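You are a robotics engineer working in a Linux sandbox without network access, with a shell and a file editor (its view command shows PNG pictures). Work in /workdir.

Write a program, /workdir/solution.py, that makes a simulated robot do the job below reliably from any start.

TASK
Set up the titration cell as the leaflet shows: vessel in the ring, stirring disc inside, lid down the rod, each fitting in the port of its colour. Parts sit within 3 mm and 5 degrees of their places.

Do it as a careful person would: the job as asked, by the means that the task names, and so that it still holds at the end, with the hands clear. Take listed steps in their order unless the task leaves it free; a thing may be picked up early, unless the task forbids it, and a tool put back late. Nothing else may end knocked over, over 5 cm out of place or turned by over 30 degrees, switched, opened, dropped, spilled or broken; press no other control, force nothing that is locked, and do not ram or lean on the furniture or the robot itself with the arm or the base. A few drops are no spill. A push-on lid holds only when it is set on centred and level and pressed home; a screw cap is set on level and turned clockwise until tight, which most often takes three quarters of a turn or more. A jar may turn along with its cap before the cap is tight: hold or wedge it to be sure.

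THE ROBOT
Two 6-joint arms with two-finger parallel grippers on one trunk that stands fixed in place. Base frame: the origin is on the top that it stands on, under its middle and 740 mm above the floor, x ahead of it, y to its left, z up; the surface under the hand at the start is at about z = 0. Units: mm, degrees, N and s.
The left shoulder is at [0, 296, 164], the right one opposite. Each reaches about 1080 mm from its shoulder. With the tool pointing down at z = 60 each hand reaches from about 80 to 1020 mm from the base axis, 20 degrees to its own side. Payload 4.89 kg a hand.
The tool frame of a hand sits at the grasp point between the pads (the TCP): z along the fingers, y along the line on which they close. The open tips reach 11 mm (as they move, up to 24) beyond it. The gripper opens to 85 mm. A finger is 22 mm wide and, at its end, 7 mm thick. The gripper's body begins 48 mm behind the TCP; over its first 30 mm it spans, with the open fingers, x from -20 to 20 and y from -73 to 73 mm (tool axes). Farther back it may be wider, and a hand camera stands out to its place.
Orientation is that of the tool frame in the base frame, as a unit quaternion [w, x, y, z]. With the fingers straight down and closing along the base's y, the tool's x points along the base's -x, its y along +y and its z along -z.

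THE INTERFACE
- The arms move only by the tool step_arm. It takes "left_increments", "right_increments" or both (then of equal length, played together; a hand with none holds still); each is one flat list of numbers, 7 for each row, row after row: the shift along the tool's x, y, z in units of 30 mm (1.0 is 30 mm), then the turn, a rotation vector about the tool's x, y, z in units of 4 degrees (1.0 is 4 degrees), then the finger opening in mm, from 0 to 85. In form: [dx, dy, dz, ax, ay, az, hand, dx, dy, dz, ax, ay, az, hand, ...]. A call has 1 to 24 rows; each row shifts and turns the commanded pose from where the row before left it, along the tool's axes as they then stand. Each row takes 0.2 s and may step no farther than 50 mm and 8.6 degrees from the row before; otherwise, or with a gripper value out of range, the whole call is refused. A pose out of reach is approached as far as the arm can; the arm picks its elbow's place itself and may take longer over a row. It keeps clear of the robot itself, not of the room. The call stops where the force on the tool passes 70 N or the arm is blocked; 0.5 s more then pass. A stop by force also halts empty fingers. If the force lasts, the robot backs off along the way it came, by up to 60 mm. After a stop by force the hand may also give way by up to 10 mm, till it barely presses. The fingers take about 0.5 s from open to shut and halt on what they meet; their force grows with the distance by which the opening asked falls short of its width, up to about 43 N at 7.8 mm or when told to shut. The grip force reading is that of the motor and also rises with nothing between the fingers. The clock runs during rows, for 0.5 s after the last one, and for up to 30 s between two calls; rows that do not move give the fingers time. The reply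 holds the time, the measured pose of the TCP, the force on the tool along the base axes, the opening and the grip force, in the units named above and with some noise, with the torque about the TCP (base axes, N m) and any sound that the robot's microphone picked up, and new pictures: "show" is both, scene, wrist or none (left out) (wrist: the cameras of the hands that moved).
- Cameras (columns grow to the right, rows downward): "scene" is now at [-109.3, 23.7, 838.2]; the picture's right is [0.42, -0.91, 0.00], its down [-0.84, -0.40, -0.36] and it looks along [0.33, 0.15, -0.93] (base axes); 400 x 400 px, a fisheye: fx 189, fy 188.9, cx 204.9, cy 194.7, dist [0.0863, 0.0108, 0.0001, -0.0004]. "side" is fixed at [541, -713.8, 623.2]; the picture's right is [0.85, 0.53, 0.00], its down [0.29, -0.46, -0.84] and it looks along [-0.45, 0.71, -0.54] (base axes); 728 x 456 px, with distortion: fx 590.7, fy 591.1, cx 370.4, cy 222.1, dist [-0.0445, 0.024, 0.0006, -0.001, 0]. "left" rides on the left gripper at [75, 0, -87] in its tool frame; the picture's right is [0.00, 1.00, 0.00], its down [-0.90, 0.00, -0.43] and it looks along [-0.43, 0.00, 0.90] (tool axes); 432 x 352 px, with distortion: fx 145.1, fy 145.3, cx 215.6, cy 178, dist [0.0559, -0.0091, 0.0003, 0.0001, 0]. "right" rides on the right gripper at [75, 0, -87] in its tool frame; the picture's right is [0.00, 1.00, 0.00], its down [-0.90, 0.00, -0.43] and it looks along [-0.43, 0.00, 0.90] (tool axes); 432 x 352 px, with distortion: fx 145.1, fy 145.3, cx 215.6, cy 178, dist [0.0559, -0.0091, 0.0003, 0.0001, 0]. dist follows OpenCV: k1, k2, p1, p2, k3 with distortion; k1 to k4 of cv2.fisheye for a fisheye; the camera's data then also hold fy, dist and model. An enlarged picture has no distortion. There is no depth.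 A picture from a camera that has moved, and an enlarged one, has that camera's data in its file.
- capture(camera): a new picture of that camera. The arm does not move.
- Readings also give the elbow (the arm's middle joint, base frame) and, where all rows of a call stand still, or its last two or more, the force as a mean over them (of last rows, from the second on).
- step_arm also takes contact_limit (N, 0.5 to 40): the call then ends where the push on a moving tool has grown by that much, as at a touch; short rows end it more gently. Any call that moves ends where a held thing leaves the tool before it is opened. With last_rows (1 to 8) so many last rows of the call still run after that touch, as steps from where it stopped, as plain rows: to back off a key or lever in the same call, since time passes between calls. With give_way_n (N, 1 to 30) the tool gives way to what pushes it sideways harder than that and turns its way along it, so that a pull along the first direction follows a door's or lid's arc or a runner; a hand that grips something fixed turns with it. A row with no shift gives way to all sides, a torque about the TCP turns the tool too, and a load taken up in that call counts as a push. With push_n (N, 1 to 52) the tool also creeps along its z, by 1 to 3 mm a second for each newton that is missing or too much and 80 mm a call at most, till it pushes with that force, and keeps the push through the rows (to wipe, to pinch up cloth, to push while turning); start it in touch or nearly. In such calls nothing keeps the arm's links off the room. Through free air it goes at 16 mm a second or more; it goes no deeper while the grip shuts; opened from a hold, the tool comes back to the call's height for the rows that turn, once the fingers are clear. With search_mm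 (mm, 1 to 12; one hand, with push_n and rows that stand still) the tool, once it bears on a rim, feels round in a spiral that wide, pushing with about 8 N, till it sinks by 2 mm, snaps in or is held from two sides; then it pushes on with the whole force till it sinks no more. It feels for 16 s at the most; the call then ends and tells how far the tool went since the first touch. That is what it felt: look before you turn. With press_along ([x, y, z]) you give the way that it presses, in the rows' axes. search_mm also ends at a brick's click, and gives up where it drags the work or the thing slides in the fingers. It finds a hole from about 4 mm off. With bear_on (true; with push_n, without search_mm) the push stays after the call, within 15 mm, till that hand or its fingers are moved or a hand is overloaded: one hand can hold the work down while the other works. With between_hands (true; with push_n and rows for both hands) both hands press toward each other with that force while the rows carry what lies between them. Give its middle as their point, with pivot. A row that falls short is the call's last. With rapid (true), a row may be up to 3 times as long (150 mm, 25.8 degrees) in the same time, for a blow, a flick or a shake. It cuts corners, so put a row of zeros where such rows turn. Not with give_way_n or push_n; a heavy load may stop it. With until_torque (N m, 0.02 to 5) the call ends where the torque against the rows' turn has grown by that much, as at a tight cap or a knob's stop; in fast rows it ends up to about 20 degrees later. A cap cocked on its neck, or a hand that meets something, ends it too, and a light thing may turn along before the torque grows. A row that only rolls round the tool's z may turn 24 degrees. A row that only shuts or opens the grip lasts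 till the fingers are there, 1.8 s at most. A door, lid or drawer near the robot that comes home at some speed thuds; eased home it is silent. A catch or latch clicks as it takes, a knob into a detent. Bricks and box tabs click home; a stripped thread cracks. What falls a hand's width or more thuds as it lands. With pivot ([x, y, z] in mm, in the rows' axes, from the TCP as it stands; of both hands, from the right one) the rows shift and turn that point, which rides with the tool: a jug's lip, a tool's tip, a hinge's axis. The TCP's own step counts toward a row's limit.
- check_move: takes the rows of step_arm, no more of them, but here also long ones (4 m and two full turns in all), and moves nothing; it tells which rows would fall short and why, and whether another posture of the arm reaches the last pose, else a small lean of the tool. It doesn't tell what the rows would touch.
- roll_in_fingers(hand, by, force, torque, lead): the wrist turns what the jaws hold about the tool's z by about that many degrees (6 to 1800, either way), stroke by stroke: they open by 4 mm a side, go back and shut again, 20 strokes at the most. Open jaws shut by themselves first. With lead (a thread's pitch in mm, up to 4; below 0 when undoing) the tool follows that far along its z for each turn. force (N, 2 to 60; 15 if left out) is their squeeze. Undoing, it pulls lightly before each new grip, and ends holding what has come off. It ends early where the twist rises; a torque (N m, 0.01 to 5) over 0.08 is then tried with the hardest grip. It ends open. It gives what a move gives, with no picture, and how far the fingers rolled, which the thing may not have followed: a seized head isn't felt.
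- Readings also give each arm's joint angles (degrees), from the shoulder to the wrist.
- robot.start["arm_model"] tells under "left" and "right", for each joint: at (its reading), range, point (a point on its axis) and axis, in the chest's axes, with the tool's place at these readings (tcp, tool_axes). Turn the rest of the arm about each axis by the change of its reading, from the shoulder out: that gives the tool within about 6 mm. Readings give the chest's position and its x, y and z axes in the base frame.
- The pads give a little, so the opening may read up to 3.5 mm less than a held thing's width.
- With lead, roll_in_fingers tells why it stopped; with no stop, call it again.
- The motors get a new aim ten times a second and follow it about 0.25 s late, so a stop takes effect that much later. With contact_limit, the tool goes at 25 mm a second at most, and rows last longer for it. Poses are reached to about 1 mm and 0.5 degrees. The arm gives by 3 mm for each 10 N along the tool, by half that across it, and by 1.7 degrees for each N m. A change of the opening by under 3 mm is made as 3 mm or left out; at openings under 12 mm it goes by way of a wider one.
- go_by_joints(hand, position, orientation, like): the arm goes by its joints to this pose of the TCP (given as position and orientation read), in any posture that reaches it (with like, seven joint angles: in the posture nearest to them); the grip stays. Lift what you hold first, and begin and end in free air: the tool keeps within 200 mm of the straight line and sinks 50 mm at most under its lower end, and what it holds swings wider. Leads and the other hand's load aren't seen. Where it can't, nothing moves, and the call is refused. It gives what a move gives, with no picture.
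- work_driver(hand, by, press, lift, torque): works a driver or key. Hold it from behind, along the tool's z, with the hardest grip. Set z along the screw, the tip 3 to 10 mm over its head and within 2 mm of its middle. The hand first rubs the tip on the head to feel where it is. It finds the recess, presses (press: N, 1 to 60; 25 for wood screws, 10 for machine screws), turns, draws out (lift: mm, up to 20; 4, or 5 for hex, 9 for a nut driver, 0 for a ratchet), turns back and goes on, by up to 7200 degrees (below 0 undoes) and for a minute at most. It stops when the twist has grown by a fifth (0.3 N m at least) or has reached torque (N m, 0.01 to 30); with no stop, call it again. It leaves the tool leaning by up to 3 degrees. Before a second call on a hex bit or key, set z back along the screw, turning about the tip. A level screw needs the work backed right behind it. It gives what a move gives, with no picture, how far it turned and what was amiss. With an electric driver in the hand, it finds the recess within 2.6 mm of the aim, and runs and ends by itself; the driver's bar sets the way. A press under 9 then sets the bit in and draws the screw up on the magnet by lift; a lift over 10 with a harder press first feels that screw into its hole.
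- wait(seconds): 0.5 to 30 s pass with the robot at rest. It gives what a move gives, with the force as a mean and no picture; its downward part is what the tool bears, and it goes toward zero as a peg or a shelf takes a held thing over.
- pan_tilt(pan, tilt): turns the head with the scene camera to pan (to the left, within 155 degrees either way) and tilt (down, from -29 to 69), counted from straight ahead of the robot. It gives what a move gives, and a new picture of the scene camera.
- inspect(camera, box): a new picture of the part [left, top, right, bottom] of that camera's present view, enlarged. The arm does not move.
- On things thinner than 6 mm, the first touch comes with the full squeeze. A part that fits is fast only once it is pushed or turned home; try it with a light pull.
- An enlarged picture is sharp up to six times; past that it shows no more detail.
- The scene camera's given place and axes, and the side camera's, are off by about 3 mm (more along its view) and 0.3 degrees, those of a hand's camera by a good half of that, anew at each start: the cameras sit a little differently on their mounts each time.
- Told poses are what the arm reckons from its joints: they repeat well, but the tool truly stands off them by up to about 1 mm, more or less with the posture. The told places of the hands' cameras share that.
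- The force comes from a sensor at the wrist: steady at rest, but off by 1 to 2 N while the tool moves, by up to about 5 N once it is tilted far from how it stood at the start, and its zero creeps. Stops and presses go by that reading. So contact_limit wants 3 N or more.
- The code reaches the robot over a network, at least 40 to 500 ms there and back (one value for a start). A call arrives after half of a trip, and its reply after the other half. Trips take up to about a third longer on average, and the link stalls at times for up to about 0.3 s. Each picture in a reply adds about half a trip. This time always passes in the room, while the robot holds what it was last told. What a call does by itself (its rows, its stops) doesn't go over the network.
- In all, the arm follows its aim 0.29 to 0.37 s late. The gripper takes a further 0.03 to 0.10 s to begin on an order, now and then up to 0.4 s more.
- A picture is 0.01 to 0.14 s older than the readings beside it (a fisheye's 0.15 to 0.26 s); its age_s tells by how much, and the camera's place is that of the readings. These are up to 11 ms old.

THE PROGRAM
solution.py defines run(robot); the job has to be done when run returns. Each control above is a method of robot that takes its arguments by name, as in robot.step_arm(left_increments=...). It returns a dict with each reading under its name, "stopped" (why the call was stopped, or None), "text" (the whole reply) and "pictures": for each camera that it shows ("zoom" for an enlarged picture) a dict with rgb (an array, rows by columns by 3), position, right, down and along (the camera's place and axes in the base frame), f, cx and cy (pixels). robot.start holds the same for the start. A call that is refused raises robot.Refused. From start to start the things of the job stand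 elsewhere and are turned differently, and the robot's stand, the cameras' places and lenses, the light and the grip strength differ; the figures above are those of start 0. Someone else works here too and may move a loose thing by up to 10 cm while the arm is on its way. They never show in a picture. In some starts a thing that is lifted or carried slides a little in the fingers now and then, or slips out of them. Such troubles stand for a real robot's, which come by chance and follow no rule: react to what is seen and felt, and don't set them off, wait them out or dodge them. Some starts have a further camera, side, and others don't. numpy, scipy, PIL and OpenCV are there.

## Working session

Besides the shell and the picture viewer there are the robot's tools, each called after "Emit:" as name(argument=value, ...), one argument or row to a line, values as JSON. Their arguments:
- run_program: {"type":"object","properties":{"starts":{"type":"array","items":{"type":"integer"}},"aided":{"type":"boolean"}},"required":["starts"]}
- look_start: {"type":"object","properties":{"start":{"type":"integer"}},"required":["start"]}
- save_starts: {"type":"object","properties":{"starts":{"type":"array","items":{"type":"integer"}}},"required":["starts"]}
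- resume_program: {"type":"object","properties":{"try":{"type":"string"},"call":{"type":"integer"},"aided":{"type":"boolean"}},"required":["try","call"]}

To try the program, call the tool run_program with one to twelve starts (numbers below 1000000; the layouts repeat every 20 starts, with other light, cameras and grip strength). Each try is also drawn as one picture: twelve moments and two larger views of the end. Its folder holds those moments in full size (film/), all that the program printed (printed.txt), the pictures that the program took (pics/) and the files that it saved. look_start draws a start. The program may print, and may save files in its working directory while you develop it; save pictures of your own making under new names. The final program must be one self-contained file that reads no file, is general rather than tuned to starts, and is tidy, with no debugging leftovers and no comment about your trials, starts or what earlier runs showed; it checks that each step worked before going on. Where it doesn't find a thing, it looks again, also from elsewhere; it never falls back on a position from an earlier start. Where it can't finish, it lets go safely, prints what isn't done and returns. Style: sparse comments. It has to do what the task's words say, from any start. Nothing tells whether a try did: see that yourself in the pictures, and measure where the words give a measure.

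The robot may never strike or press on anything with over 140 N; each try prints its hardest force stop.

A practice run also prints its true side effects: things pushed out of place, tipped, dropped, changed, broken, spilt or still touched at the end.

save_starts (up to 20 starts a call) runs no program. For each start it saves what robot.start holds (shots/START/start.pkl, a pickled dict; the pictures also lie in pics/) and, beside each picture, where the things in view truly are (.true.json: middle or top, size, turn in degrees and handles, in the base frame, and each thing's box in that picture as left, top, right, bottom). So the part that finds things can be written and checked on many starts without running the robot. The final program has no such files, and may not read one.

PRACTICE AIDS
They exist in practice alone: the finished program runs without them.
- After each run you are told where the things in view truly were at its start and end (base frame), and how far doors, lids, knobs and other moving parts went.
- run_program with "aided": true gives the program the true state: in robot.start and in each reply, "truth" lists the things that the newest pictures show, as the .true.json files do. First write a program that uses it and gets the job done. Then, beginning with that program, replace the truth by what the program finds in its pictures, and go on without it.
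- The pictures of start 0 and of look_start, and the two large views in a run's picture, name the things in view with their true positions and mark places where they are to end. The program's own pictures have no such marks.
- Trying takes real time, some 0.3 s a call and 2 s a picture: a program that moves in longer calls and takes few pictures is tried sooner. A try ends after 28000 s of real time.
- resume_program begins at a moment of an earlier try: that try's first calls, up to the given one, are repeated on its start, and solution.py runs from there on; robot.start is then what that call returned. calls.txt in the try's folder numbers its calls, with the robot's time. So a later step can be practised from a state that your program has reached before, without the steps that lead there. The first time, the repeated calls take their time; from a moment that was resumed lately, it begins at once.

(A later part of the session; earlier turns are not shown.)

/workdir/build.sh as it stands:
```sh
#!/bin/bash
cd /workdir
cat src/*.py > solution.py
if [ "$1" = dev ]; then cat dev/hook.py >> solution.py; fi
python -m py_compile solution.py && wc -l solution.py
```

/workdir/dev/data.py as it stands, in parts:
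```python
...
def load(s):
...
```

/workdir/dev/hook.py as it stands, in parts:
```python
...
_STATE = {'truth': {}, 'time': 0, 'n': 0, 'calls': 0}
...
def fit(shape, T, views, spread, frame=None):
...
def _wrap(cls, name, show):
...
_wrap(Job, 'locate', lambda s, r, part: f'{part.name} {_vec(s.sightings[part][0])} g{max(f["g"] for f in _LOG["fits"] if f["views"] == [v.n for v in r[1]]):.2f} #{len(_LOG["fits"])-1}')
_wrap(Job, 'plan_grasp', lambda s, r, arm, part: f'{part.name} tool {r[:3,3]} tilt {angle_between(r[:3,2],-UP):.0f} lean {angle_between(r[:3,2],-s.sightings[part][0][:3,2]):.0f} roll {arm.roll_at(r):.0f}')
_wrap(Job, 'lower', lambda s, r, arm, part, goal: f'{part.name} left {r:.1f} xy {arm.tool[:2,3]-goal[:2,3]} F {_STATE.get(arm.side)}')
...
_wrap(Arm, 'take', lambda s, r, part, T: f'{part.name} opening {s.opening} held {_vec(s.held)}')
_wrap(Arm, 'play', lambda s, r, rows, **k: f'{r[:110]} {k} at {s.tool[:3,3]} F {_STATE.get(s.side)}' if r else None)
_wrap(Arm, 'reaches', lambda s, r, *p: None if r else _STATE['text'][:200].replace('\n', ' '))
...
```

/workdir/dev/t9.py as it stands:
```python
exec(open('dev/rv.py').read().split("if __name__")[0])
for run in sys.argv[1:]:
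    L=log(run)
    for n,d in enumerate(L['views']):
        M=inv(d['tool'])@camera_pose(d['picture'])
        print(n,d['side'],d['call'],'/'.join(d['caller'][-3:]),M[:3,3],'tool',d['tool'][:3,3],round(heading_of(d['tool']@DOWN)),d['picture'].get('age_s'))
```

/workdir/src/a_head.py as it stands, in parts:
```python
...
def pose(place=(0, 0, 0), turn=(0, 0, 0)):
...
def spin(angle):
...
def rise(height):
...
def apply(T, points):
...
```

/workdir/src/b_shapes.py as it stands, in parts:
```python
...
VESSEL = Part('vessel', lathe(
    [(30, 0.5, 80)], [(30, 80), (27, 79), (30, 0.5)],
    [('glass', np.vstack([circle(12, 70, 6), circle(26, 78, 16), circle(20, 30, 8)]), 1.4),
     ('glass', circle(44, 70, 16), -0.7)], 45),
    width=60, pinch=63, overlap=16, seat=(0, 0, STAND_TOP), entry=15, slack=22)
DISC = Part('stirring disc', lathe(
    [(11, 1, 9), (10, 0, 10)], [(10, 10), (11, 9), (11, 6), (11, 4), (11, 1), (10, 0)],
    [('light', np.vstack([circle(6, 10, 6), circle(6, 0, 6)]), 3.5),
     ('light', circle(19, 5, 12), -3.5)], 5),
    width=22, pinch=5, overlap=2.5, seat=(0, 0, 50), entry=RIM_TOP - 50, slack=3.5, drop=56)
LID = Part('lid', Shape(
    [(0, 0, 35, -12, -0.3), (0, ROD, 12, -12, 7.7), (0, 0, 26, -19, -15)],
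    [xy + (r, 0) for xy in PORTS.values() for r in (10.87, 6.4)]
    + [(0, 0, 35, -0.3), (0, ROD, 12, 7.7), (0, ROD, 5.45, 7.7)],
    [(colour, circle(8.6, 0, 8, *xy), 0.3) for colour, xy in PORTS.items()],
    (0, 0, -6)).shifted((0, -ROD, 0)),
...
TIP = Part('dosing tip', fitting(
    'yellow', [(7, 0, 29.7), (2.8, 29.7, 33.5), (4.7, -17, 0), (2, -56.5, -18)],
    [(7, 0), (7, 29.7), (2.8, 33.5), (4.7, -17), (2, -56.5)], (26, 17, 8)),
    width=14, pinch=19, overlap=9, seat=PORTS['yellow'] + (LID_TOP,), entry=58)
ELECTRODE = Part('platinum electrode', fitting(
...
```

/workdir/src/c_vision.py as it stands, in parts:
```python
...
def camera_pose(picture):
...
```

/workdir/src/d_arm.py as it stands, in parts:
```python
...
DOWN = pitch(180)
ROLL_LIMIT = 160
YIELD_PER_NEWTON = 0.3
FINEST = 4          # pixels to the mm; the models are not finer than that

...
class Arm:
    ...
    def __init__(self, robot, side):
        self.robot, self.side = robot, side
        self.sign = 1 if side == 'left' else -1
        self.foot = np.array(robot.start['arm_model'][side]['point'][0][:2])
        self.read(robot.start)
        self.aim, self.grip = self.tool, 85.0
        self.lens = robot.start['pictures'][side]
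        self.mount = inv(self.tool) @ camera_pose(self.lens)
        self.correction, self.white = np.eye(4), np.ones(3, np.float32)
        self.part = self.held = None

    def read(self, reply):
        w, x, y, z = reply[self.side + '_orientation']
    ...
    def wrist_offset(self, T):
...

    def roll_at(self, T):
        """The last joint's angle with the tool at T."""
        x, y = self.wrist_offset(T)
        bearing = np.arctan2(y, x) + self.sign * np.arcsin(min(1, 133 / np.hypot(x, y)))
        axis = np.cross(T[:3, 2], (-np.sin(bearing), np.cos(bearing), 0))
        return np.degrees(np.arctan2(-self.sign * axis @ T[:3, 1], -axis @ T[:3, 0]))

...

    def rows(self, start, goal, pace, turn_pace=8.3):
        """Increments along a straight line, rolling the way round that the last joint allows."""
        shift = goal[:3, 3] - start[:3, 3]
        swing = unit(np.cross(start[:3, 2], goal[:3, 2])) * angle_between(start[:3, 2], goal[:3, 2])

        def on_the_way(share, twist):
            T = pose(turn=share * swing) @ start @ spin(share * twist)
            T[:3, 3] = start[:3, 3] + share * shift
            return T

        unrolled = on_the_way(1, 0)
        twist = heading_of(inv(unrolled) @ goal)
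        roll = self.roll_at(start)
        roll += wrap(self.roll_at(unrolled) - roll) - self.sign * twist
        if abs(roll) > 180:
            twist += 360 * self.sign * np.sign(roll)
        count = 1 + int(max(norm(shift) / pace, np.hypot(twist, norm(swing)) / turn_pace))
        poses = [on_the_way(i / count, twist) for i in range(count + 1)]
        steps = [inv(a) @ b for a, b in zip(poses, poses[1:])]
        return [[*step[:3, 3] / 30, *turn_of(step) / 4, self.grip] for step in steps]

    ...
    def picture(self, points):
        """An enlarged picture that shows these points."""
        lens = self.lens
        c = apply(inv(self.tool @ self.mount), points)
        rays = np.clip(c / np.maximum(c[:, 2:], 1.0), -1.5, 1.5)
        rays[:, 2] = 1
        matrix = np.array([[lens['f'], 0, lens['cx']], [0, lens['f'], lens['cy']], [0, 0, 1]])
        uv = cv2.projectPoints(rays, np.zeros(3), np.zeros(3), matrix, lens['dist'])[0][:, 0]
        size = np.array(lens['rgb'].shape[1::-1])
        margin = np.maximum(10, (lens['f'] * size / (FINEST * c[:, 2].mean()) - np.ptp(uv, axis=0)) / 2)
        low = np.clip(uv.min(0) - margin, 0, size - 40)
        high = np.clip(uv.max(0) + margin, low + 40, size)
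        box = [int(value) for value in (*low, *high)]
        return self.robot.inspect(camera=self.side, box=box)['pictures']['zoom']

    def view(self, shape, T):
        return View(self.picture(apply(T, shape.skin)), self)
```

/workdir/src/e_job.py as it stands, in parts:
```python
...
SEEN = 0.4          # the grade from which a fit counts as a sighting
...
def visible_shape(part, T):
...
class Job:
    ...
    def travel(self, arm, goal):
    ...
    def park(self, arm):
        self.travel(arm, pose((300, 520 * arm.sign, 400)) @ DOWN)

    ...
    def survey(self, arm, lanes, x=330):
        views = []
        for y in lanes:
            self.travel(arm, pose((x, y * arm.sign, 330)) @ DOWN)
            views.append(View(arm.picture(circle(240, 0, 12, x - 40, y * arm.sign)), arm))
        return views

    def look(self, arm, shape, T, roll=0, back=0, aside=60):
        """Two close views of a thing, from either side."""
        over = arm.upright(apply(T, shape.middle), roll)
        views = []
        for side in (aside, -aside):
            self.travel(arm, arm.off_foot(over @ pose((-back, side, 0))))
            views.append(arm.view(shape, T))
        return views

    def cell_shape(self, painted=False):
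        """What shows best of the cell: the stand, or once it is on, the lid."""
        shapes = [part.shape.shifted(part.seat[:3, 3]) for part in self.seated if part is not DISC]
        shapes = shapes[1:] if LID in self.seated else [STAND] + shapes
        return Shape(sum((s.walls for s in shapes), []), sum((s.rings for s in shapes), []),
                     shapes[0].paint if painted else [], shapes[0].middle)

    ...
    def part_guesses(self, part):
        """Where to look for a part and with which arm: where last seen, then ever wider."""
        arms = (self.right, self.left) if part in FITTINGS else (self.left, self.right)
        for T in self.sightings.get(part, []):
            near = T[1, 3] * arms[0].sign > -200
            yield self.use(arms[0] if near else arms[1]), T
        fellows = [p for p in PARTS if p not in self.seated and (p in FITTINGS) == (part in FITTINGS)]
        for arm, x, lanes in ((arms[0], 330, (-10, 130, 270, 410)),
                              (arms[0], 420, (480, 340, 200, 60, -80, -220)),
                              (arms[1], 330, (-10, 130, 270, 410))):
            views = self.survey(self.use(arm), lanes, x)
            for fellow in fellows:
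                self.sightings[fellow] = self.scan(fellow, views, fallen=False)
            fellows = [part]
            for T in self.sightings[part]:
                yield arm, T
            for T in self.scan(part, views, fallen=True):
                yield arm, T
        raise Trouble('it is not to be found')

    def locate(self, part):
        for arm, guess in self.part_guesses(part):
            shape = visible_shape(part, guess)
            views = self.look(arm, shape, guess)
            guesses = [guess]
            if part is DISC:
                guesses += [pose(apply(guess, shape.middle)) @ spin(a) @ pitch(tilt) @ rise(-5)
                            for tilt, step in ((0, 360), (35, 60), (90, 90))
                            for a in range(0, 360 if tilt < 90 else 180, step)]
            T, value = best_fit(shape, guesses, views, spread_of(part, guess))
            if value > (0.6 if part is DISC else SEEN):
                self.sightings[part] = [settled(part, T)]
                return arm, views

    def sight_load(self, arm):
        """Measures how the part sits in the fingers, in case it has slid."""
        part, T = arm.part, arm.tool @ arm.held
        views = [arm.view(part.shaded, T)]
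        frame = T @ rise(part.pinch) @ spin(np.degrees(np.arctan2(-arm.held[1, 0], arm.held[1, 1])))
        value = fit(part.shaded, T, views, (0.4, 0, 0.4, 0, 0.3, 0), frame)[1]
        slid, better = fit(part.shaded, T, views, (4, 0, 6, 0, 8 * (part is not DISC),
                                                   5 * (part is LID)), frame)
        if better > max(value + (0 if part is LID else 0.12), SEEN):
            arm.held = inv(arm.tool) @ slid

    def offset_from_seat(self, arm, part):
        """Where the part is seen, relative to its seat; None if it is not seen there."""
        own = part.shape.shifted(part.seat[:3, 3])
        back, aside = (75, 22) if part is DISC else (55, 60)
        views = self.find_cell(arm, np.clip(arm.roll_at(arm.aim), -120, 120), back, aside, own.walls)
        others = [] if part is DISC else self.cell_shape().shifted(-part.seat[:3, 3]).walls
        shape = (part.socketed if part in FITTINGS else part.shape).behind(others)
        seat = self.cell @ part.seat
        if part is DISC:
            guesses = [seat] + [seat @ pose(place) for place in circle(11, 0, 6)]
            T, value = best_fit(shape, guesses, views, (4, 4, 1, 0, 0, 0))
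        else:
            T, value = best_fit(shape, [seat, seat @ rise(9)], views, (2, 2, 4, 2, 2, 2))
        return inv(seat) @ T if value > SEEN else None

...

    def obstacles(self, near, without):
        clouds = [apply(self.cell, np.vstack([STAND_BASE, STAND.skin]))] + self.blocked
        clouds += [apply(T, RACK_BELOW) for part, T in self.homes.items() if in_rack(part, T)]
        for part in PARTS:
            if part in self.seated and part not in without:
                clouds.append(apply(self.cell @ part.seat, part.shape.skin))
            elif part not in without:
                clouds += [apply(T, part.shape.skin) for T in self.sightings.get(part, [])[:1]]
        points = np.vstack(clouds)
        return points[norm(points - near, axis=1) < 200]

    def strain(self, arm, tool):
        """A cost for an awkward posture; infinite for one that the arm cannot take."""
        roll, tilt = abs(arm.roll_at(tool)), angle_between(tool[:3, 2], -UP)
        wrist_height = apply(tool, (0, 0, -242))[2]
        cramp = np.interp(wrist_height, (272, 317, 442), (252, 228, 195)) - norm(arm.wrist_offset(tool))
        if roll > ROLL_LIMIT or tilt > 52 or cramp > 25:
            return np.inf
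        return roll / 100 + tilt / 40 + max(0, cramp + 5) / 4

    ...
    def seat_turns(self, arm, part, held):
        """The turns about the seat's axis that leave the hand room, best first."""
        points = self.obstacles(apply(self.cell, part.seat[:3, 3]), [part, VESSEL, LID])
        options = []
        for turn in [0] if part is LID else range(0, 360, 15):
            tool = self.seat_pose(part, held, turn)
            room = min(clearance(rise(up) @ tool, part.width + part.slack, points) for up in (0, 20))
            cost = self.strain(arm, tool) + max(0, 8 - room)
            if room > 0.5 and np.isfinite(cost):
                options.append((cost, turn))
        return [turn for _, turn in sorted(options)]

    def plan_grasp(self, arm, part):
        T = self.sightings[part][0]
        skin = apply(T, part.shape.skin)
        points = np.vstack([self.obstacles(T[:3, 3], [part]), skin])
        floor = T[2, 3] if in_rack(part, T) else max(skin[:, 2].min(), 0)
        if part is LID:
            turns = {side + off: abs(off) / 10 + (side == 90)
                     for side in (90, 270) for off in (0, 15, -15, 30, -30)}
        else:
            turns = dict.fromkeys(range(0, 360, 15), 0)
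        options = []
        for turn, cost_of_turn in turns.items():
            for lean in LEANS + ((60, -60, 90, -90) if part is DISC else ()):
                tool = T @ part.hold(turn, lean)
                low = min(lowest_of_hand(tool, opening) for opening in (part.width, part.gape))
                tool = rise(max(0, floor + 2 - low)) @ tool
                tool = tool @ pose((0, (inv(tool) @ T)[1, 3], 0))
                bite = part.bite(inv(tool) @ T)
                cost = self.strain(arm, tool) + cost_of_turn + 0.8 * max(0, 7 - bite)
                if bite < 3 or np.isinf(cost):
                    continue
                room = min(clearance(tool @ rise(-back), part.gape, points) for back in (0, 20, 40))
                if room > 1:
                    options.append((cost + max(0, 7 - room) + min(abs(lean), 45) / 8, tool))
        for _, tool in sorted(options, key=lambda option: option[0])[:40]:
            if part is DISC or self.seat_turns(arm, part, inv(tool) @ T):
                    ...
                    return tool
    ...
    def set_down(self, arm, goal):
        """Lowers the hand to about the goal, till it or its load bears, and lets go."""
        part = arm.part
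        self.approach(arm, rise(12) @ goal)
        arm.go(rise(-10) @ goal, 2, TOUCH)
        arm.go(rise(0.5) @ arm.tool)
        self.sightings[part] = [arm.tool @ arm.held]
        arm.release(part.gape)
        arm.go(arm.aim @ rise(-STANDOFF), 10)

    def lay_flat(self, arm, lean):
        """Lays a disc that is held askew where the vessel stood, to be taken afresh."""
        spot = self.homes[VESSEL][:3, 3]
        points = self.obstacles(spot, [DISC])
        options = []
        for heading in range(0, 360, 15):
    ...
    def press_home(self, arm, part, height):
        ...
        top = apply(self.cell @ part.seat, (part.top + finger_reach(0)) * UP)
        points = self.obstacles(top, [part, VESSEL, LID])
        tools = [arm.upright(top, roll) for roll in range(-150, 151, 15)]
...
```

```bash
cd /workdir && python - <<'E'
def swap(a,b):
    global s
    assert s.count(a)==1,(s.count(a),a)
    s=s.replace(a,b)
s=open('src/d_arm.py').read()
swap("""        return self.robot.inspect(camera=self.side, box=box)['pictures']['zoom']
""","""        reply = self.robot.inspect(camera=self.side, box=box)
        self.read(reply)
        picture = dict(reply['pictures']['zoom'])
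        # The camera's place is taken from the tool's reading, so that both err alike.
        picture['position'] = self.tool[:3, 3] - camera_pose(picture)[:3, :3] @ inv(self.mount)[:3, 3]
        return picture
""")
open('src/d_arm.py','w').write(s)
s=open('src/b_shapes.py').read()
swap("""    'yellow', [(7, 0, 29.7), (2.8, 29.7, 33.5), (4.7, -17, 0), (2, -56.5, -18)],
    [(7, 0), (7, 29.7), (2.8, 33.5), (4.7, -17), (2, -56.5)], (26, 17, 8)),
    width=14, pinch=19,""","""    'yellow', [(7, 0, 31.7), (2.8, 31.7, 35.5), (4.7, -15, 0), (2, -56, -16)],
    [(7, 1), (7, 31.7), (2.8, 35.5), (4.7, -15), (2, -56)], (28, 19, 10)),
    width=14, pinch=21,""")
open('src/b_shapes.py','w').write(s)
s=open('src/e_job.py').read()
i=s.index("        part, T = arm.part, arm.tool @ arm.held\n"); j=s.index("    def offset_from_seat")
s=s[:i]+'''        part = arm.part
        views = [arm.view(part.shaded, arm.tool @ arm.held)]
        T = arm.tool @ arm.held
        frame = T @ rise(part.pinch) @ spin(np.degrees(np.arctan2(-arm.held[1, 0], arm.held[1, 1])))
        tilt, turn = 0 if part is DISC else 6, 4 if part is LID else 0
        best = fit(part.shaded, T, views, (0.4, 0, 0.4, 0, 0.3, 0), frame)[1]
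        # One view tells little about depth, so a freer fit has to be clearly better.
        for across, margin in ((0.3, 0.05 if part is LID else 0.12), (3, 0.15)):
            slid, value = fit(part.shaded, T, views, (across, 0, 4, 0, tilt, turn), frame)
            if value > max(best + margin, SEEN):
                best, arm.held = value, inv(arm.tool) @ slid

'''+s[j:]
open('src/e_job.py','w').write(s)
s=open('dev/hook.py').read()
swap("""_wrap(Arm, 'play', lambda s, r, rows, **k: f'{r[:110]} {k} at {s.tool[:3,3]} F {_STATE.get(s.side)}' if r else None)""",
"""_wrap(Arm, 'play', lambda s, r, rows, **k: f'{r[:70].replace("the force on the tool changed by as much","TOUCH")} {({a: b for a, b in k.items() if a != "press_along"})} at {s.tool[:3,3]} F {_STATE.get(s.side)}' if r else None)""")
open('dev/hook.py','w').write(s)
E
cat > dev/sum.py <<'E'
"""sum.py RUN...: short account of runs"""
import sys,glob,re
for a in sys.argv[1:]:
  for d in sorted(glob.glob(f'runs/{a}*')):
    print('==',d)
    for l in open(d+'/printed.txt'):
        l=l.rstrip()
        if not l.startswith('[') or 'SOUND' in l: print('  !!',l[:200])
        elif ' offset_from_seat ' in l or ' lower ' in l: print('  ',re.sub(r' \(\d.*s\)$','',l)[:150])
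E
./build.sh dev
```

```text
1245 solution.py
```

Emit:
run_program(
  starts=[0,1,9,11,14,17],
  aided=true,
)

```text
start 0: the program crashed; ended at 7 s after 5 calls; force stops 0; side effects: none; picture: runs/023_start0/film.png
truly, at the start (base frame, mm): titration stand middle [287.0, -49.0, 80.0], turned -96.0 degrees; titration vessel middle [302.0, 262.0, 48.0], turned -74.0 degrees; stirring disc middle [234.0, 328.0, 11.0], turned 167.0 degrees; cell lid middle [272.0, 139.0, 22.0], turned 152.0 degrees; septum plug middle [275.0, -266.0, 76.0], turned -76.0 degrees; dosing tip middle [254.0, -185.0, 61.0], turned -76.0 degrees; platinum electrode middle [285.0, -307.0, 69.0], turned -76.0 degrees; drying tube middle [264.0, -226.0, 102.0], turned -76.0 degrees; titration cell leaflet middle [546.0, 41.0, 133.0], turned -89.0 degrees; lens wipe box middle [590.0, -510.0, 35.0], turned -97.0 degrees; fitting holder middle [265.0, -247.0, 37.0], turned -76.0 degrees; cell parts holder middle [246.0, 212.0, 4.0], turned -98.0 degrees
truly, at the end (base frame, mm): titration stand middle [287.0, -49.0, 80.0], turned -96.0 degrees; titration vessel middle [302.0, 262.0, 48.0], turned -74.0 degrees; stirring disc middle [234.0, 328.0, 11.0], turned 167.0 degrees; cell lid middle [272.0, 139.0, 22.0], turned 152.0 degrees; septum plug middle [275.0, -266.0, 76.0], turned -76.0 degrees; dosing tip middle [254.0, -185.0, 61.0], turned -76.0 degrees; platinum electrode middle [285.0, -307.0, 69.0], turned -76.0 degrees; drying tube middle [264.0, -226.0, 102.0], turned -76.0 degrees; titration cell leaflet middle [546.0, 41.0, 133.0], turned -89.0 degrees; cell parts holder middle [246.0, 212.0, 4.0], turned -98.0 degrees
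views 0 cpu 0
Traceback (most recent call last):
  File "solution.py", line 1242, in run
    try: _run(_Spy(robot))
         ~~~~^^^^^^^^^^^^^
  File "solution.py", line 1160, in run
    stage()
    ~~~~~^^
  File "solution.py", line 1145, in assemble
    self.use(self.left)
    ~~~~~~~~^^^^^^^^^^^
  File "solution.py", line 759, in use
    table = np.median(arm.picture(circle(240, 0, 12, 290, 130 * arm.sign))['rgb'], (0, 1))
                      ~~~~~~~~~~~^^^^^^^^^^^^^^^^^^^^^^^^^^^^^^^^^^^^^^^^^
  File "solution.py", line 662, in picture
    self.read(reply)
    ~~~~~~~~~^^^^^^^
  File "solution.py", line 525, in read
    w, x, y, z = reply[self.side + '_orientation']
                 ~~~~~^^^^^^^^^^^^^^^^^^^^^^^^^^^^
KeyError: 'left_orientation'

start 1: the program crashed; ended at 8 s after 5 calls; force stops 0; side effects: none; picture: runs/023_start1/film.png
truly, at the start (base frame, mm): titration stand middle [323.0, -80.0, 80.0], turned 44.0 degrees; titration vessel middle [375.0, 277.0, 46.0], turned 40.0 degrees; stirring disc middle [299.0, 222.0, 13.0], turned -88.0 degrees; cell lid middle [329.0, 117.0, 22.0], turned 52.0 degrees; septum plug middle [302.0, -312.0, 76.0], turned -88.0 degrees; dosing tip middle [298.0, -228.0, 61.0], turned -88.0 degrees; platinum electrode middle [304.0, -354.0, 69.0], turned -88.0 degrees; drying tube middle [300.0, -270.0, 102.0], turned -88.0 degrees; titration cell leaflet middle [550.0, -23.0, 133.0], turned -94.0 degrees; lens wipe box middle [640.0, -560.0, 35.0], turned -97.0 degrees; cell parts holder middle [339.0, 163.0, 4.0], turned -88.0 degrees; fitting holder middle [297.0, -291.0, 37.0], turned -88.0 degrees
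truly, at the end (base frame, mm): titration stand middle [323.0, -80.0, 80.0], turned 44.0 degrees; titration vessel middle [375.0, 277.0, 46.0], turned 40.0 degrees; stirring disc middle [299.0, 222.0, 13.0], turned -88.0 degrees; cell lid middle [329.0, 117.0, 22.0], turned 52.0 degrees; septum plug middle [302.0, -312.0, 76.0], turned -88.0 degrees; dosing tip middle [298.0, -228.0, 61.0], turned -88.0 degrees; platinum electrode middle [304.0, -354.0, 69.0], turned -88.0 degrees; drying tube middle [300.0, -270.0, 102.0], turned -88.0 degrees; cell parts holder middle [339.0, 163.0, 4.0], turned -88.0 degrees; titration cell leaflet middle [550.0, -23.0, 133.0], turned -94.0 degrees; fitting holder middle [297.0, -291.0, 37.0], turned -88.0 degrees
views 0 cpu 0
Traceback (most recent call last):
  File "solution.py", line 1242, in run
    try: _run(_Spy(robot))
         ~~~~^^^^^^^^^^^^^
  File "solution.py", line 1160, in run
    stage()
    ~~~~~^^
  File "solution.py", line 1145, in assemble
    self.use(self.left)
    ~~~~~~~~^^^^^^^^^^^
  File "solution.py", line 759, in use
    table = np.median(arm.picture(circle(240, 0, 12, 290, 130 * arm.sign))['rgb'], (0, 1))
                      ~~~~~~~~~~~^^^^^^^^^^^^^^^^^^^^^^^^^^^^^^^^^^^^^^^^^
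  File "solution.py", line 662, in picture
    self.read(reply)
    ~~~~~~~~~^^^^^^^
  File "solution.py", line 525, in read
    w, x, y, z = reply[self.side + '_orientation']
                 ~~~~~^^^^^^^^^^^^^^^^^^^^^^^^^^^^
KeyError: 'left_orientation'

start 9: the program crashed; ended at 8 s after 5 calls; force stops 0; side effects: none; picture: runs/023_start9/film.png
truly, at the start (base frame, mm): titration stand middle [318.0, -26.0, 80.0], turned 105.0 degrees; titration vessel middle [224.0, 282.0, 48.0], turned 107.0 degrees; stirring disc middle [315.0, 264.0, 13.0], turned 12.0 degrees; cell lid middle [246.0, 150.0, 18.0], turned -105.0 degrees; septum plug middle [234.0, -249.0, 76.0], turned -90.0 degrees; dosing tip middle [235.0, -165.0, 61.0], turned -90.0 degrees; platinum electrode middle [234.0, -291.0, 69.0], turned -90.0 degrees; drying tube middle [234.0, -207.0, 102.0], turned -90.0 degrees; titration cell leaflet middle [532.0, 36.0, 133.0], turned -86.0 degrees; lens wipe box middle [590.0, -510.0, 35.0], turned -97.0 degrees; cell parts holder middle [247.0, 266.0, 4.0], turned -79.0 degrees
truly, at the end (base frame, mm): titration stand middle [318.0, -26.0, 80.0], turned 105.0 degrees; titration vessel middle [224.0, 282.0, 48.0], turned 107.0 degrees; stirring disc middle [315.0, 264.0, 13.0], turned 12.0 degrees; cell lid middle [246.0, 150.0, 18.0], turned -105.0 degrees; septum plug middle [234.0, -249.0, 76.0], turned -90.0 degrees; dosing tip middle [235.0, -165.0, 61.0], turned -90.0 degrees; platinum electrode middle [234.0, -291.0, 69.0], turned -90.0 degrees; drying tube middle [234.0, -207.0, 102.0], turned -90.0 degrees; titration cell leaflet middle [532.0, 36.0, 133.0], turned -86.0 degrees; cell parts holder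 middle [247.0, 266.0, 4.0], turned -79.0 degrees
views 0 cpu 0
Traceback (most recent call last):
  File "solution.py", line 1242, in run
    try: _run(_Spy(robot))
         ~~~~^^^^^^^^^^^^^
  File "solution.py", line 1160, in run
    stage()
    ~~~~~^^
  File "solution.py", line 1145, in assemble
    self.use(self.left)
    ~~~~~~~~^^^^^^^^^^^
  File "solution.py", line 759, in use
    table = np.median(arm.picture(circle(240, 0, 12, 290, 130 * arm.sign))['rgb'], (0, 1))
                      ~~~~~~~~~~~^^^^^^^^^^^^^^^^^^^^^^^^^^^^^^^^^^^^^^^^^
  File "solution.py", line 662, in picture
    self.read(reply)
    ~~~~~~~~~^^^^^^^
  File "solution.py", line 525, in read
    w, x, y, z = reply[self.side + '_orientation']
                 ~~~~~^^^^^^^^^^^^^^^^^^^^^^^^^^^^
KeyError: 'left_orientation'

start 11: the program crashed; ended at 8 s after 5 calls; force stops 0; side effects: tc probe is still touched; tc dryer is still touched; picture: runs/023_start11/film.png
truly, at the start (base frame, mm): titration stand middle [225.0, -16.0, 80.0], turned 146.0 degrees; titration vessel middle [264.0, 278.0, 48.0], turned 78.0 degrees; stirring disc middle [188.0, 327.0, 10.0], turned 23.0 degrees; cell lid middle [188.0, 151.0, 22.0], turned -66.0 degrees; septum plug middle [207.0, -311.0, 76.0], turned -93.0 degrees; dosing tip middle [212.0, -227.0, 61.0], turned -93.0 degrees; platinum electrode middle [205.0, -353.0, 69.0], turned -93.0 degrees; drying tube middle [210.0, -269.0, 102.0], turned -93.0 degrees; lens wipe box middle [540.0, -510.0, 35.0], turned -97.0 degrees; titration cell leaflet middle [455.0, 0.0, 133.0], turned -98.0 degrees
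truly, at the end (base frame, mm): titration stand middle [225.0, -16.0, 80.0], turned 146.0 degrees; titration vessel middle [264.0, 278.0, 48.0], turned 78.0 degrees; stirring disc middle [188.0, 327.0, 10.0], turned 23.0 degrees; cell lid middle [188.0, 151.0, 22.0], turned -66.0 degrees; septum plug middle [235.0, -331.0, 76.0], turned -86.0 degrees; dosing tip middle [226.0, -248.0, 61.0], turned -84.0 degrees; platinum electrode middle [240.0, -374.0, 69.0], turned -75.0 degrees; drying tube middle [234.0, -289.0, 103.0], turned -73.0 degrees; titration cell leaflet middle [455.0, 0.0, 133.0], turned -98.0 degrees; cell parts holder middle [209.0, 220.0, 4.0], turned -93.0 degrees; fitting holder middle [229.0, -311.0, 37.0], turned -84.0 degrees; lens wipe box middle [540.0, -510.0, 35.0], turned -97.0 degrees
[  3     5]       truth septum plug base [ 235. -331.   76.] -86.0 0
[  3     5]       truth dosing tip base [ 226. -248.   61.] -84.0 1
[  3     5]       truth platinum electrode base [ 240. -374.   69.] -77.0 3
[  3     5]       truth drying tube base [ 235. -289.  103.] -73.0 6
views 0 cpu 0
Traceback (most recent call last):
  File "solution.py", line 1242, in run
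    try: _run(_Spy(robot))
         ~~~~^^^^^^^^^^^^^
  File "solution.py", line 1160, in run
    stage()
    ~~~~~^^
  File "solution.py", line 1145, in assemble
    self.use(self.left)
    ~~~~~~~~^^^^^^^^^^^
  File "solution.py", line 759, in use
    table = np.median(arm.picture(circle(240, 0, 12, 290, 130 * arm.sign))['rgb'], (0, 1))
                      ~~~~~~~~~~~^^^^^^^^^^^^^^^^^^^^^^^^^^^^^^^^^^^^^^^^^
  File "solution.py", line 662, in picture
    self.read(reply)
    ~~~~~~~~~^^^^^^^
  File "solution.py", line 525, in read
    w, x, y, z = reply[self.side + '_orientation']
                 ~~~~~^^^^^^^^^^^^^^^^^^^^^^^^^^^^
KeyError: 'left_orientation'

start 14: the program crashed; ended at 7 s after 5 calls; force stops 0; side effects: tc probe is still touched; picture: runs/023_start14/film.png
truly, at the start (base frame, mm): titration stand middle [185.0, -19.0, 80.0], turned -172.0 degrees; titration vessel middle [269.0, 330.0, 48.0], turned 120.0 degrees; stirring disc middle [195.0, 288.0, 13.0], turned 50.0 degrees; cell lid middle [251.0, 161.0, 22.0], turned -106.0 degrees; septum plug middle [222.0, -263.0, 76.0], turned -101.0 degrees; dosing tip middle [238.0, -180.0, 61.0], turned -101.0 degrees; platinum electrode middle [213.0, -304.0, 69.0], turned -101.0 degrees; drying tube middle [230.0, -221.0, 102.0], turned -101.0 degrees; titration cell leaflet middle [456.0, 64.0, 133.0], turned -84.0 degrees; lens wipe box middle [540.0, -510.0, 35.0], turned -97.0 degrees; fitting holder middle [222.0, -241.0, 37.0], turned -101.0 degrees
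truly, at the end (base frame, mm): titration stand middle [185.0, -19.0, 80.0], turned -172.0 degrees; titration vessel middle [269.0, 330.0, 48.0], turned 120.0 degrees; stirring disc middle [195.0, 288.0, 13.0], turned 50.0 degrees; cell lid middle [251.0, 161.0, 22.0], turned -106.0 degrees; septum plug middle [239.0, -269.0, 76.0], turned -93.0 degrees; dosing tip middle [244.0, -186.0, 61.0], turned -94.0 degrees; platinum electrode middle [238.0, -312.0, 69.0], turned -86.0 degrees; drying tube middle [242.0, -228.0, 102.0], turned -93.0 degrees; titration cell leaflet middle [456.0, 64.0, 133.0], turned -84.0 degrees; cell parts holder middle [219.0, 258.0, 4.0], turned -78.0 degrees; lens wipe box middle [540.0, -510.0, 35.0], turned -97.0 degrees
[  3     5]       truth septum plug base [ 239. -269.   76.] -93.0 0
[  3     5]       truth dosing tip base [ 244. -186.   61.] -94.0 1
[  3     5]       truth platinum electrode base [ 238. -312.   69.] -87.0 3
[  3     5]       truth drying tube base [ 242. -228.  102.] -93.0 0
views 0 cpu 0
Traceback (most recent call last):
  File "solution.py", line 1242, in run
    try: _run(_Spy(robot))
         ~~~~^^^^^^^^^^^^^
  File "solution.py", line 1160, in run
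    stage()
    ~~~~~^^
  File "solution.py", line 1145, in assemble
    self.use(self.left)
    ~~~~~~~~^^^^^^^^^^^
  File "solution.py", line 759, in use
    table = np.median(arm.picture(circle(240, 0, 12, 290, 130 * arm.sign))['rgb'], (0, 1))
                      ~~~~~~~~~~~^^^^^^^^^^^^^^^^^^^^^^^^^^^^^^^^^^^^^^^^^
  File "solution.py", line 662, in picture
    self.read(reply)
    ~~~~~~~~~^^^^^^^
  File "solution.py", line 525, in read
    w, x, y, z = reply[self.side + '_orientation']
                 ~~~~~^^^^^^^^^^^^^^^^^^^^^^^^^^^^
KeyError: 'left_orientation'

start 17: the program crashed; ended at 6 s after 5 calls; force stops 0; side effects: none; picture: runs/023_start17/film.png
truly, at the start (base frame, mm): titration stand middle [343.0, -114.0, 80.0], turned 70.0 degrees; titration vessel middle [346.0, 266.0, 48.0], turned 56.0 degrees; stirring disc middle [288.0, 183.0, 13.0], turned 112.0 degrees; cell lid middle [314.0, 80.0, 19.0], turned -155.0 degrees; septum plug middle [294.0, -369.0, 76.0], turned -84.0 degrees; dosing tip middle [285.0, -285.0, 61.0], turned -84.0 degrees; platinum electrode middle [299.0, -411.0, 69.0], turned -84.0 degrees; drying tube middle [289.0, -327.0, 102.0], turned -84.0 degrees; titration cell leaflet middle [569.0, -120.0, 133.0], turned -83.0 degrees; fitting holder middle [288.0, -348.0, 37.0], turned -84.0 degrees; lens wipe box middle [640.0, -560.0, 35.0], turned -97.0 degrees; cell parts holder middle [299.0, 194.0, 4.0], turned -80.0 degrees
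truly, at the end (base frame, mm): titration stand middle [343.0, -114.0, 80.0], turned 70.0 degrees; titration vessel middle [346.0, 266.0, 48.0], turned 56.0 degrees; stirring disc middle [288.0, 183.0, 13.0], turned 112.0 degrees; cell lid middle [314.0, 80.0, 19.0], turned -155.0 degrees; septum plug middle [294.0, -369.0, 76.0], turned -84.0 degrees; dosing tip middle [285.0, -285.0, 61.0], turned -84.0 degrees; platinum electrode middle [299.0, -411.0, 69.0], turned -84.0 degrees; drying tube middle [289.0, -327.0, 102.0], turned -84.0 degrees; cell parts holder middle [299.0, 194.0, 4.0], turned -80.0 degrees; fitting holder middle [288.0, -348.0, 37.0], turned -84.0 degrees; titration cell leaflet middle [569.0, -120.0, 133.0], turned -83.0 degrees
views 0 cpu 0
Traceback (most recent call last):
  File "solution.py", line 1242, in run
    try: _run(_Spy(robot))
         ~~~~^^^^^^^^^^^^^
  File "solution.py", line 1160, in run
    stage()
    ~~~~~^^
  File "solution.py", line 1145, in assemble
    self.use(self.left)
    ~~~~~~~~^^^^^^^^^^^
  File "solution.py", line 759, in use
    table = np.median(arm.picture(circle(240, 0, 12, 290, 130 * arm.sign))['rgb'], (0, 1))
                      ~~~~~~~~~~~^^^^^^^^^^^^^^^^^^^^^^^^^^^^^^^^^^^^^^^^^
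  File "solution.py", line 662, in picture
    self.read(reply)
    ~~~~~~~~~^^^^^^^
  File "solution.py", line 525, in read
    w, x, y, z = reply[self.side + '_orientation']
                 ~~~~~^^^^^^^^^^^^^^^^^^^^^^^^^^^^
KeyError: 'left_orientation'
```

```bash
cd /workdir && ls runs/023_start11/film runs/023_start11/pics; cat runs/023_start11/calls.txt; python - <<'E'
import pickle,numpy as np
np.set_printoptions(precision=1,suppress=True)
for n in (11,14,0):
    s=pickle.load(open(f'/workdir/shots/{n}/start.pkl','rb'))
    print(n,{k:s[k] for k in s if 'joint' in k or 'position' in k or 'elbow' in k})
print(s['arm_model'])
E
```

```text
runs/023_start11/film:
00_0s.png
01_0s.png
02_0s.png
03_5s.png
04_5s.png
05_5s.png
06_5s.png
07_5s.png
08_5s.png
09_8s.png
10_8s.png
11_8s.png

runs/023_start11/pics:
000_left.json
000_left.png
000_right.json
000_right.png
000_scene.json
000_scene.png
000_side.json
000_side.png
006_zoom.json
006_zoom.png
1 1.3 s step_arm
2 2.7 s step_arm
3 5.4 s step_arm
4 7.6 s step_arm
5 7.7 s inspect
11 {'left_position': [556.6, 70.9, 288.3], 'left_joint angles': [22.3, 13.9, 0.0, 82.9, 96.9, 90.0, 22.3], 'left_elbow': [152.1, 375.0, 576.9], 'right_position': [617.7, -492.5, 260.3], 'right_joint angles': [-21.2, 8.5, 0.0, 93.6, 102.1, 90.0, -21.1], 'right_elbow': [121.0, -436.0, 584.0], 'chest position': [-0.0, -0.1, 164.0]}
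14 {'left_position': [552.3, 98.2, 260.8], 'left_joint angles': [20.0, 12.0, 0.0, 89.4, 101.3, 90.0, 20.0], 'left_elbow': [141.1, 383.0, 580.2], 'right_position': [467.1, -398.6, 296.5], 'right_joint angles': [-16.1, -14.3, 0.0, 109.8, 95.5, 90.2, -15.9], 'right_elbow': [-39.1, -383.8, 575.8], 'chest position': [-0.2, -0.1, 164.2]}
0 {'left_position': [560.1, 30.1, 269.5], 'left_joint angles': [25.7, 18.1, 0.0, 80.2, 98.2, 90.0, 25.7], 'left_elbow': [176.2, 356.0, 568.1], 'right_position': [494.2, -331.4, 339.9], 'right_joint angles': [-6.0, -9.3, 0.0, 99.4, 89.9, 90.1, -6.0], 'right_elbow': [-7.9, -406.0, 582.9], 'chest position': [0.0, 0.1, 163.9]}
{'left': {'at': [25.75, 18.1, 0.0, 80.16, 98.24, 89.99, 25.75], 'range': [[-170.0, 170.0], [-95.0, 112.0], [0.0, 0.0], [2.0, 164.0], [-66.0, 273.0], [-170.0, 170.0], [-175.0, 175.0]], 'point': [[60.0, 420.0, 0.0], [0.1, 295.7, 0.0], [0.1, 295.7, 0.0], [175.9, 356.3, 404.0], [525.3, 187.8, 347.7], [470.1, 73.4, 347.7], [560.2, 30.0, 247.7]], 'axis': [[0.0, 0.0, -1.0], [0.4344, 0.9007, 0.0], [0.0, 0.0, 0.0], [0.4344, 0.9007, 0.0], [-0.4344, -0.9007, 0.0], [0.9007, -0.4344, -0.0003], [0.0003, 0.0, 1.0]], 'slides': [False, False, False, False, False, False, False], 'tcp': [560.1, 30.0, 105.6], 'tool_axes': [[-1.0, 0.0, 0.0003], [0.0, 1.0, 0.0], [-0.0003, 0.0, -1.0]]}, 'right': {'at': [-6.04, -9.3, 0.0, 99.45, 89.93, 90.05, -5.98], 'range': [[-170.0, 170.0], [-95.0, 112.0], [0.0, 0.0], [2.0, 164.0], [-66.0, 273.0], [-170.0, 170.0], [-175.0, 175.0]], 'point': [[60.0, -420.0, 0.0], [74.5, -282.8, 0.0], [74.5, -282.8, 0.0], [-7.6, -405.8, 419.5], [382.3, -447.1, 418.4], [395.6, -320.8, 418.4], [494.7, -331.3, 318.1]], 'axis': [[0.0, 0.0, 1.0], [0.1053, 0.9944, 0.0], [0.0, 0.0, 0.0], [0.1053, 0.9944, 0.0], [-0.1053, -0.9944, 0.0], [-0.9944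, 0.1053, 0.0037], [-0.0038, -0.0005, -1.0]], 'slides': [False, False, False, False, False, False, False], 'tcp': [494.2, -331.4, 176.0], 'tool_axes': [[-1.0, 0.0011, 0.0038], [0.0011, 1.0, -0.0005], [-0.0038, -0.0005, -1.0]]}}
```

View /workdir/runs/023_start11/film.png

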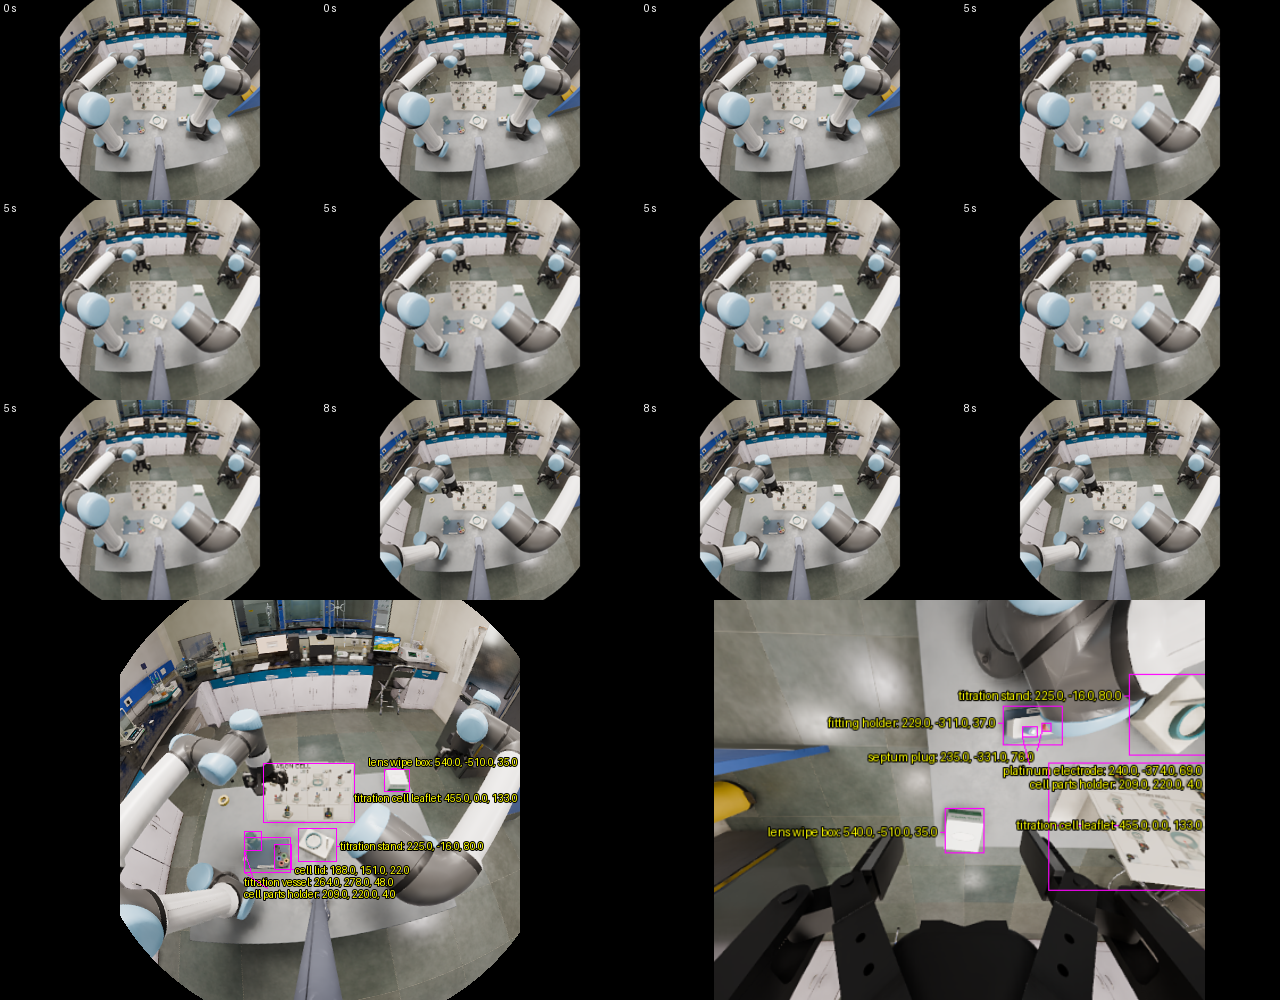

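```bash
cd /workdir && python - <<'E'
def swap(a,b):
    global s
    assert s.count(a)==1,(s.count(a),a)
    s=s.replace(a,b)
def between(a,b,new):
    global s
    i=s.index(a); j=s.index(b,i) if b else len(s)
    s=s[:i]+new+s[j:]
s=open('src/d_arm.py').read()
between("        reply = self.robot.inspect(","    def view(","""        picture = self.robot.inspect(camera=self.side, box=box)['pictures']['zoom']
        # The told places of camera and tool differ by a steady offset; the tool's counts.
        self.offsets.append(picture['position'] - apply(self.tool, LENS_PLACE))
        return dict(picture, position=picture['position'] - np.median(self.offsets, 0))

""")
swap("""FINEST = 4 ""","""LENS_PLACE = (75, 0, -87)
WRIST_ASIDE = 133
BLIND_SWING = 12    # how far outward an arm may turn without knowing what stands by its foot
FINEST = 4 """)
swap("""        self.part = self.held = None

    def read(""","""        self.offsets, self.swing_limit = [], BLIND_SWING
        self.part = self.held = None

    def read(""")
between("    def roll_at(","    def rows(",'''    def swing_at(self, T):
        """How far the arm is turned outward on its foot with the tool at T."""
        x, y = self.wrist_offset(T)
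        aside = np.arcsin(min(1, WRIST_ASIDE / np.hypot(x, y)))
        return np.degrees(self.sign * np.arctan2(y, x) + aside)

    def roll_at(self, T):
        """The last joint's angle with the tool at T."""
        axis = np.cross(T[:3, 2], spin(self.sign * self.swing_at(T))[:3, 1])
        return np.degrees(np.arctan2(-self.sign * axis @ T[:3, 1], -axis @ T[:3, 0]))

    def mind(self, points):
        """Limits the swing so that the shoulder, which juts out inward, stays off the points."""
        x, y = (points[:, :2] - self.foot).T
        girth = np.sqrt(80 ** 2 - np.clip(164 - points[:, 2], 0, 80) ** 2)
        away = np.maximum(np.hypot(x, y), 81)
        limits = 90 + np.degrees(self.sign * np.arctan2(y, x) - np.arcsin(girth / away))
        in_sweep = (girth > 0) & (away < np.hypot(220, girth))
        self.swing_limit = max(BLIND_SWING, limits[in_sweep].min(initial=90) - 2)

    def eased(self, T):
        """T, shifted as far as it takes to give the wrist room and keep the swing in its limit."""
        inward = -self.sign * spin(self.sign * self.swing_limit)[:2, 1]
        offset = self.wrist_offset(T)
        wrist = offset + inward * max(0, WRIST_ASIDE - inward @ offset)
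        return pose((*wrist * max(1, 220 / norm(wrist)) - offset, 0)) @ T

    def upright(self, place, roll):
        """Fingers down at about this place, with the last joint at about this angle."""
        T = self.eased(pose(place) @ DOWN)
        return T @ spin(self.sign * (self.roll_at(T) - roll))

''')
open('src/d_arm.py','w').write(s)

s=open('src/e_job.py').read()
swap("pose((300, 520 * arm.sign, 400)) @ DOWN","pose((540, 385 * arm.sign, 450)) @ DOWN")
swap("""        views = []
        for y in lanes:
            self.travel(arm, pose((x, y * arm.sign, 330)) @ DOWN)
""","""        arm.swing_limit, views = BLIND_SWING, []
        for y in lanes:
            self.travel(arm, arm.eased(pose((x, y * arm.sign, 330)) @ DOWN))
""")
between("        over = arm.upright(apply(T, shape.middle), roll)","    def cell_shape(",'''        over = arm.upright(apply(T, shape.middle), roll)
        stations = [over @ pose((-back, side, 0)) for side in (aside, -aside)]
        shift = max((arm.eased(S)[:3, 3] - S[:3, 3] for S in stations), key=norm)
        views = []
        for station in stations:
            self.travel(arm, arm.eased(pose(shift) @ station))
            views.append(arm.view(shape, T))
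        return views

''')
swap("""        for arm, x, lanes in ((arms[0], 330, (-10, 130, 270, 410)),
                              (arms[0], 420, (480, 340, 200, 60, -80, -220)),
                              (arms[1], 330, (-10, 130, 270, 410))):""","""        for arm, x, lanes in ((arms[0], 330, (-10, 110, 230, 350)),
                              (arms[0], 420, (460, 320, 190, 60, -80, -220)),
                              (arms[1], 330, (-10, 110, 230, 350))):""")
swap("""            shape = visible_shape(part, guess)
            views = self.look(""","""            arm.mind(self.obstacles([]))
            shape = visible_shape(part, guess)
            views = self.look(""")
swap("def obstacles(self, near, without):","def obstacles(self, without, near=None):")
swap("return points[norm(points - near, axis=1) < 200]","return points if near is None else points[norm(points - near, axis=1) < 200]")
swap("self.obstacles(apply(self.cell, part.seat[:3, 3]), [part, VESSEL, LID])","self.obstacles([part, VESSEL, LID], apply(self.cell, part.seat[:3, 3]))")
swap("self.obstacles(T[:3, 3], [part])","self.obstacles([part], T[:3, 3])")
swap("self.obstacles(spot, [DISC])","self.obstacles([DISC], spot)")
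swap("self.obstacles(top, [part, VESSEL, LID])","self.obstacles([part, VESSEL, LID], top)")
swap("if roll > ROLL_LIMIT or tilt > 52 or cramp > 25:","if roll > ROLL_LIMIT or tilt > 52 or cramp > 25 or arm.swing_at(tool) > arm.swing_limit:")
open('src/e_job.py','w').write(s)
s=open('dev/hook.py').read()
swap("roll {arm.roll_at(r):.0f}')","roll {arm.roll_at(r):.0f} swing {arm.swing_at(r):.0f}/{arm.swing_limit:.0f}')")
open('dev/hook.py','w').write(s)
E
./build.sh dev; python dev/t9.py 022_start18 2>/dev/null | grep calibrate/view
```

```text
1265 solution.py
3 left 13 new/calibrate/view [ 75.92  -0.66 -87.75] tool [353.1   9.5 200. ] -174 0.115
4 left 15 new/calibrate/view [ 75.64   0.94 -87.93] tool [353.    9.5 249.6] -84 0.096
5 left 17 new/calibrate/view [ 73.99   0.54 -88.06] tool [353.1   9.3 199.8] 6 0.112
6 left 19 new/calibrate/view [ 74.5   -1.21 -88.21] tool [353.    9.5 250.6] 96 0.126
50 right 159 new/calibrate/view [ 74.99  -0.15 -87.1 ] tool [355.6   9.7 200.1] 176 0.099
51 right 161 new/calibrate/view [ 75.11  -0.24 -86.6 ] tool [355.4  10.1 249.9] 86 0.099
52 right 163 new/calibrate/view [ 74.95  -0.06 -87.06] tool [355.8  10.1 199.5] -4 0.12
53 right 165 new/calibrate/view [ 75.46  -0.   -86.58] tool [355.5   9.7 250.4] -94 0.1
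```

Emit:
run_program(
  starts=[11],
  aided=true,
)

```text
start 11: the program ran to its end; ended at 66 s after 37 calls; force stops 0; side effects: none; picture: runs/024_start11/film.png
truly, at the start (base frame, mm): titration stand middle [225.0, -16.0, 80.0], turned 146.0 degrees; titration vessel middle [264.0, 278.0, 48.0], turned 78.0 degrees; stirring disc middle [188.0, 327.0, 10.0], turned 23.0 degrees; cell lid middle [188.0, 151.0, 22.0], turned -66.0 degrees; septum plug middle [207.0, -311.0, 76.0], turned -93.0 degrees; dosing tip middle [212.0, -227.0, 61.0], turned -93.0 degrees; platinum electrode middle [205.0, -353.0, 69.0], turned -93.0 degrees; drying tube middle [210.0, -269.0, 102.0], turned -93.0 degrees; lens wipe box middle [540.0, -510.0, 35.0], turned -97.0 degrees; titration cell leaflet middle [455.0, 0.0, 133.0], turned -98.0 degrees
truly, at the end (base frame, mm): titration stand middle [142.0, -56.0, 80.0], turned 146.0 degrees; titration vessel middle [264.0, 278.0, 48.0], turned 78.0 degrees; stirring disc middle [188.0, 327.0, 10.0], turned 23.0 degrees; cell lid middle [188.0, 151.0, 22.0], turned -66.0 degrees; septum plug middle [207.0, -311.0, 76.0], turned -93.0 degrees; dosing tip middle [212.0, -227.0, 61.0], turned -93.0 degrees; platinum electrode middle [205.0, -353.0, 69.0], turned -93.0 degrees; drying tube middle [210.0, -269.0, 102.0], turned -93.0 degrees; lens wipe box middle [540.0, -510.0, 35.0], turned -97.0 degrees
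[ 12    22]       truth titration stand base [142. -56.  80.] 146.0 0
the stand is not to be found
Not done: vessel, stirring disc, lid, septum plug, dosing tip, platinum electrode, drying tube
views 15 cpu 9
```

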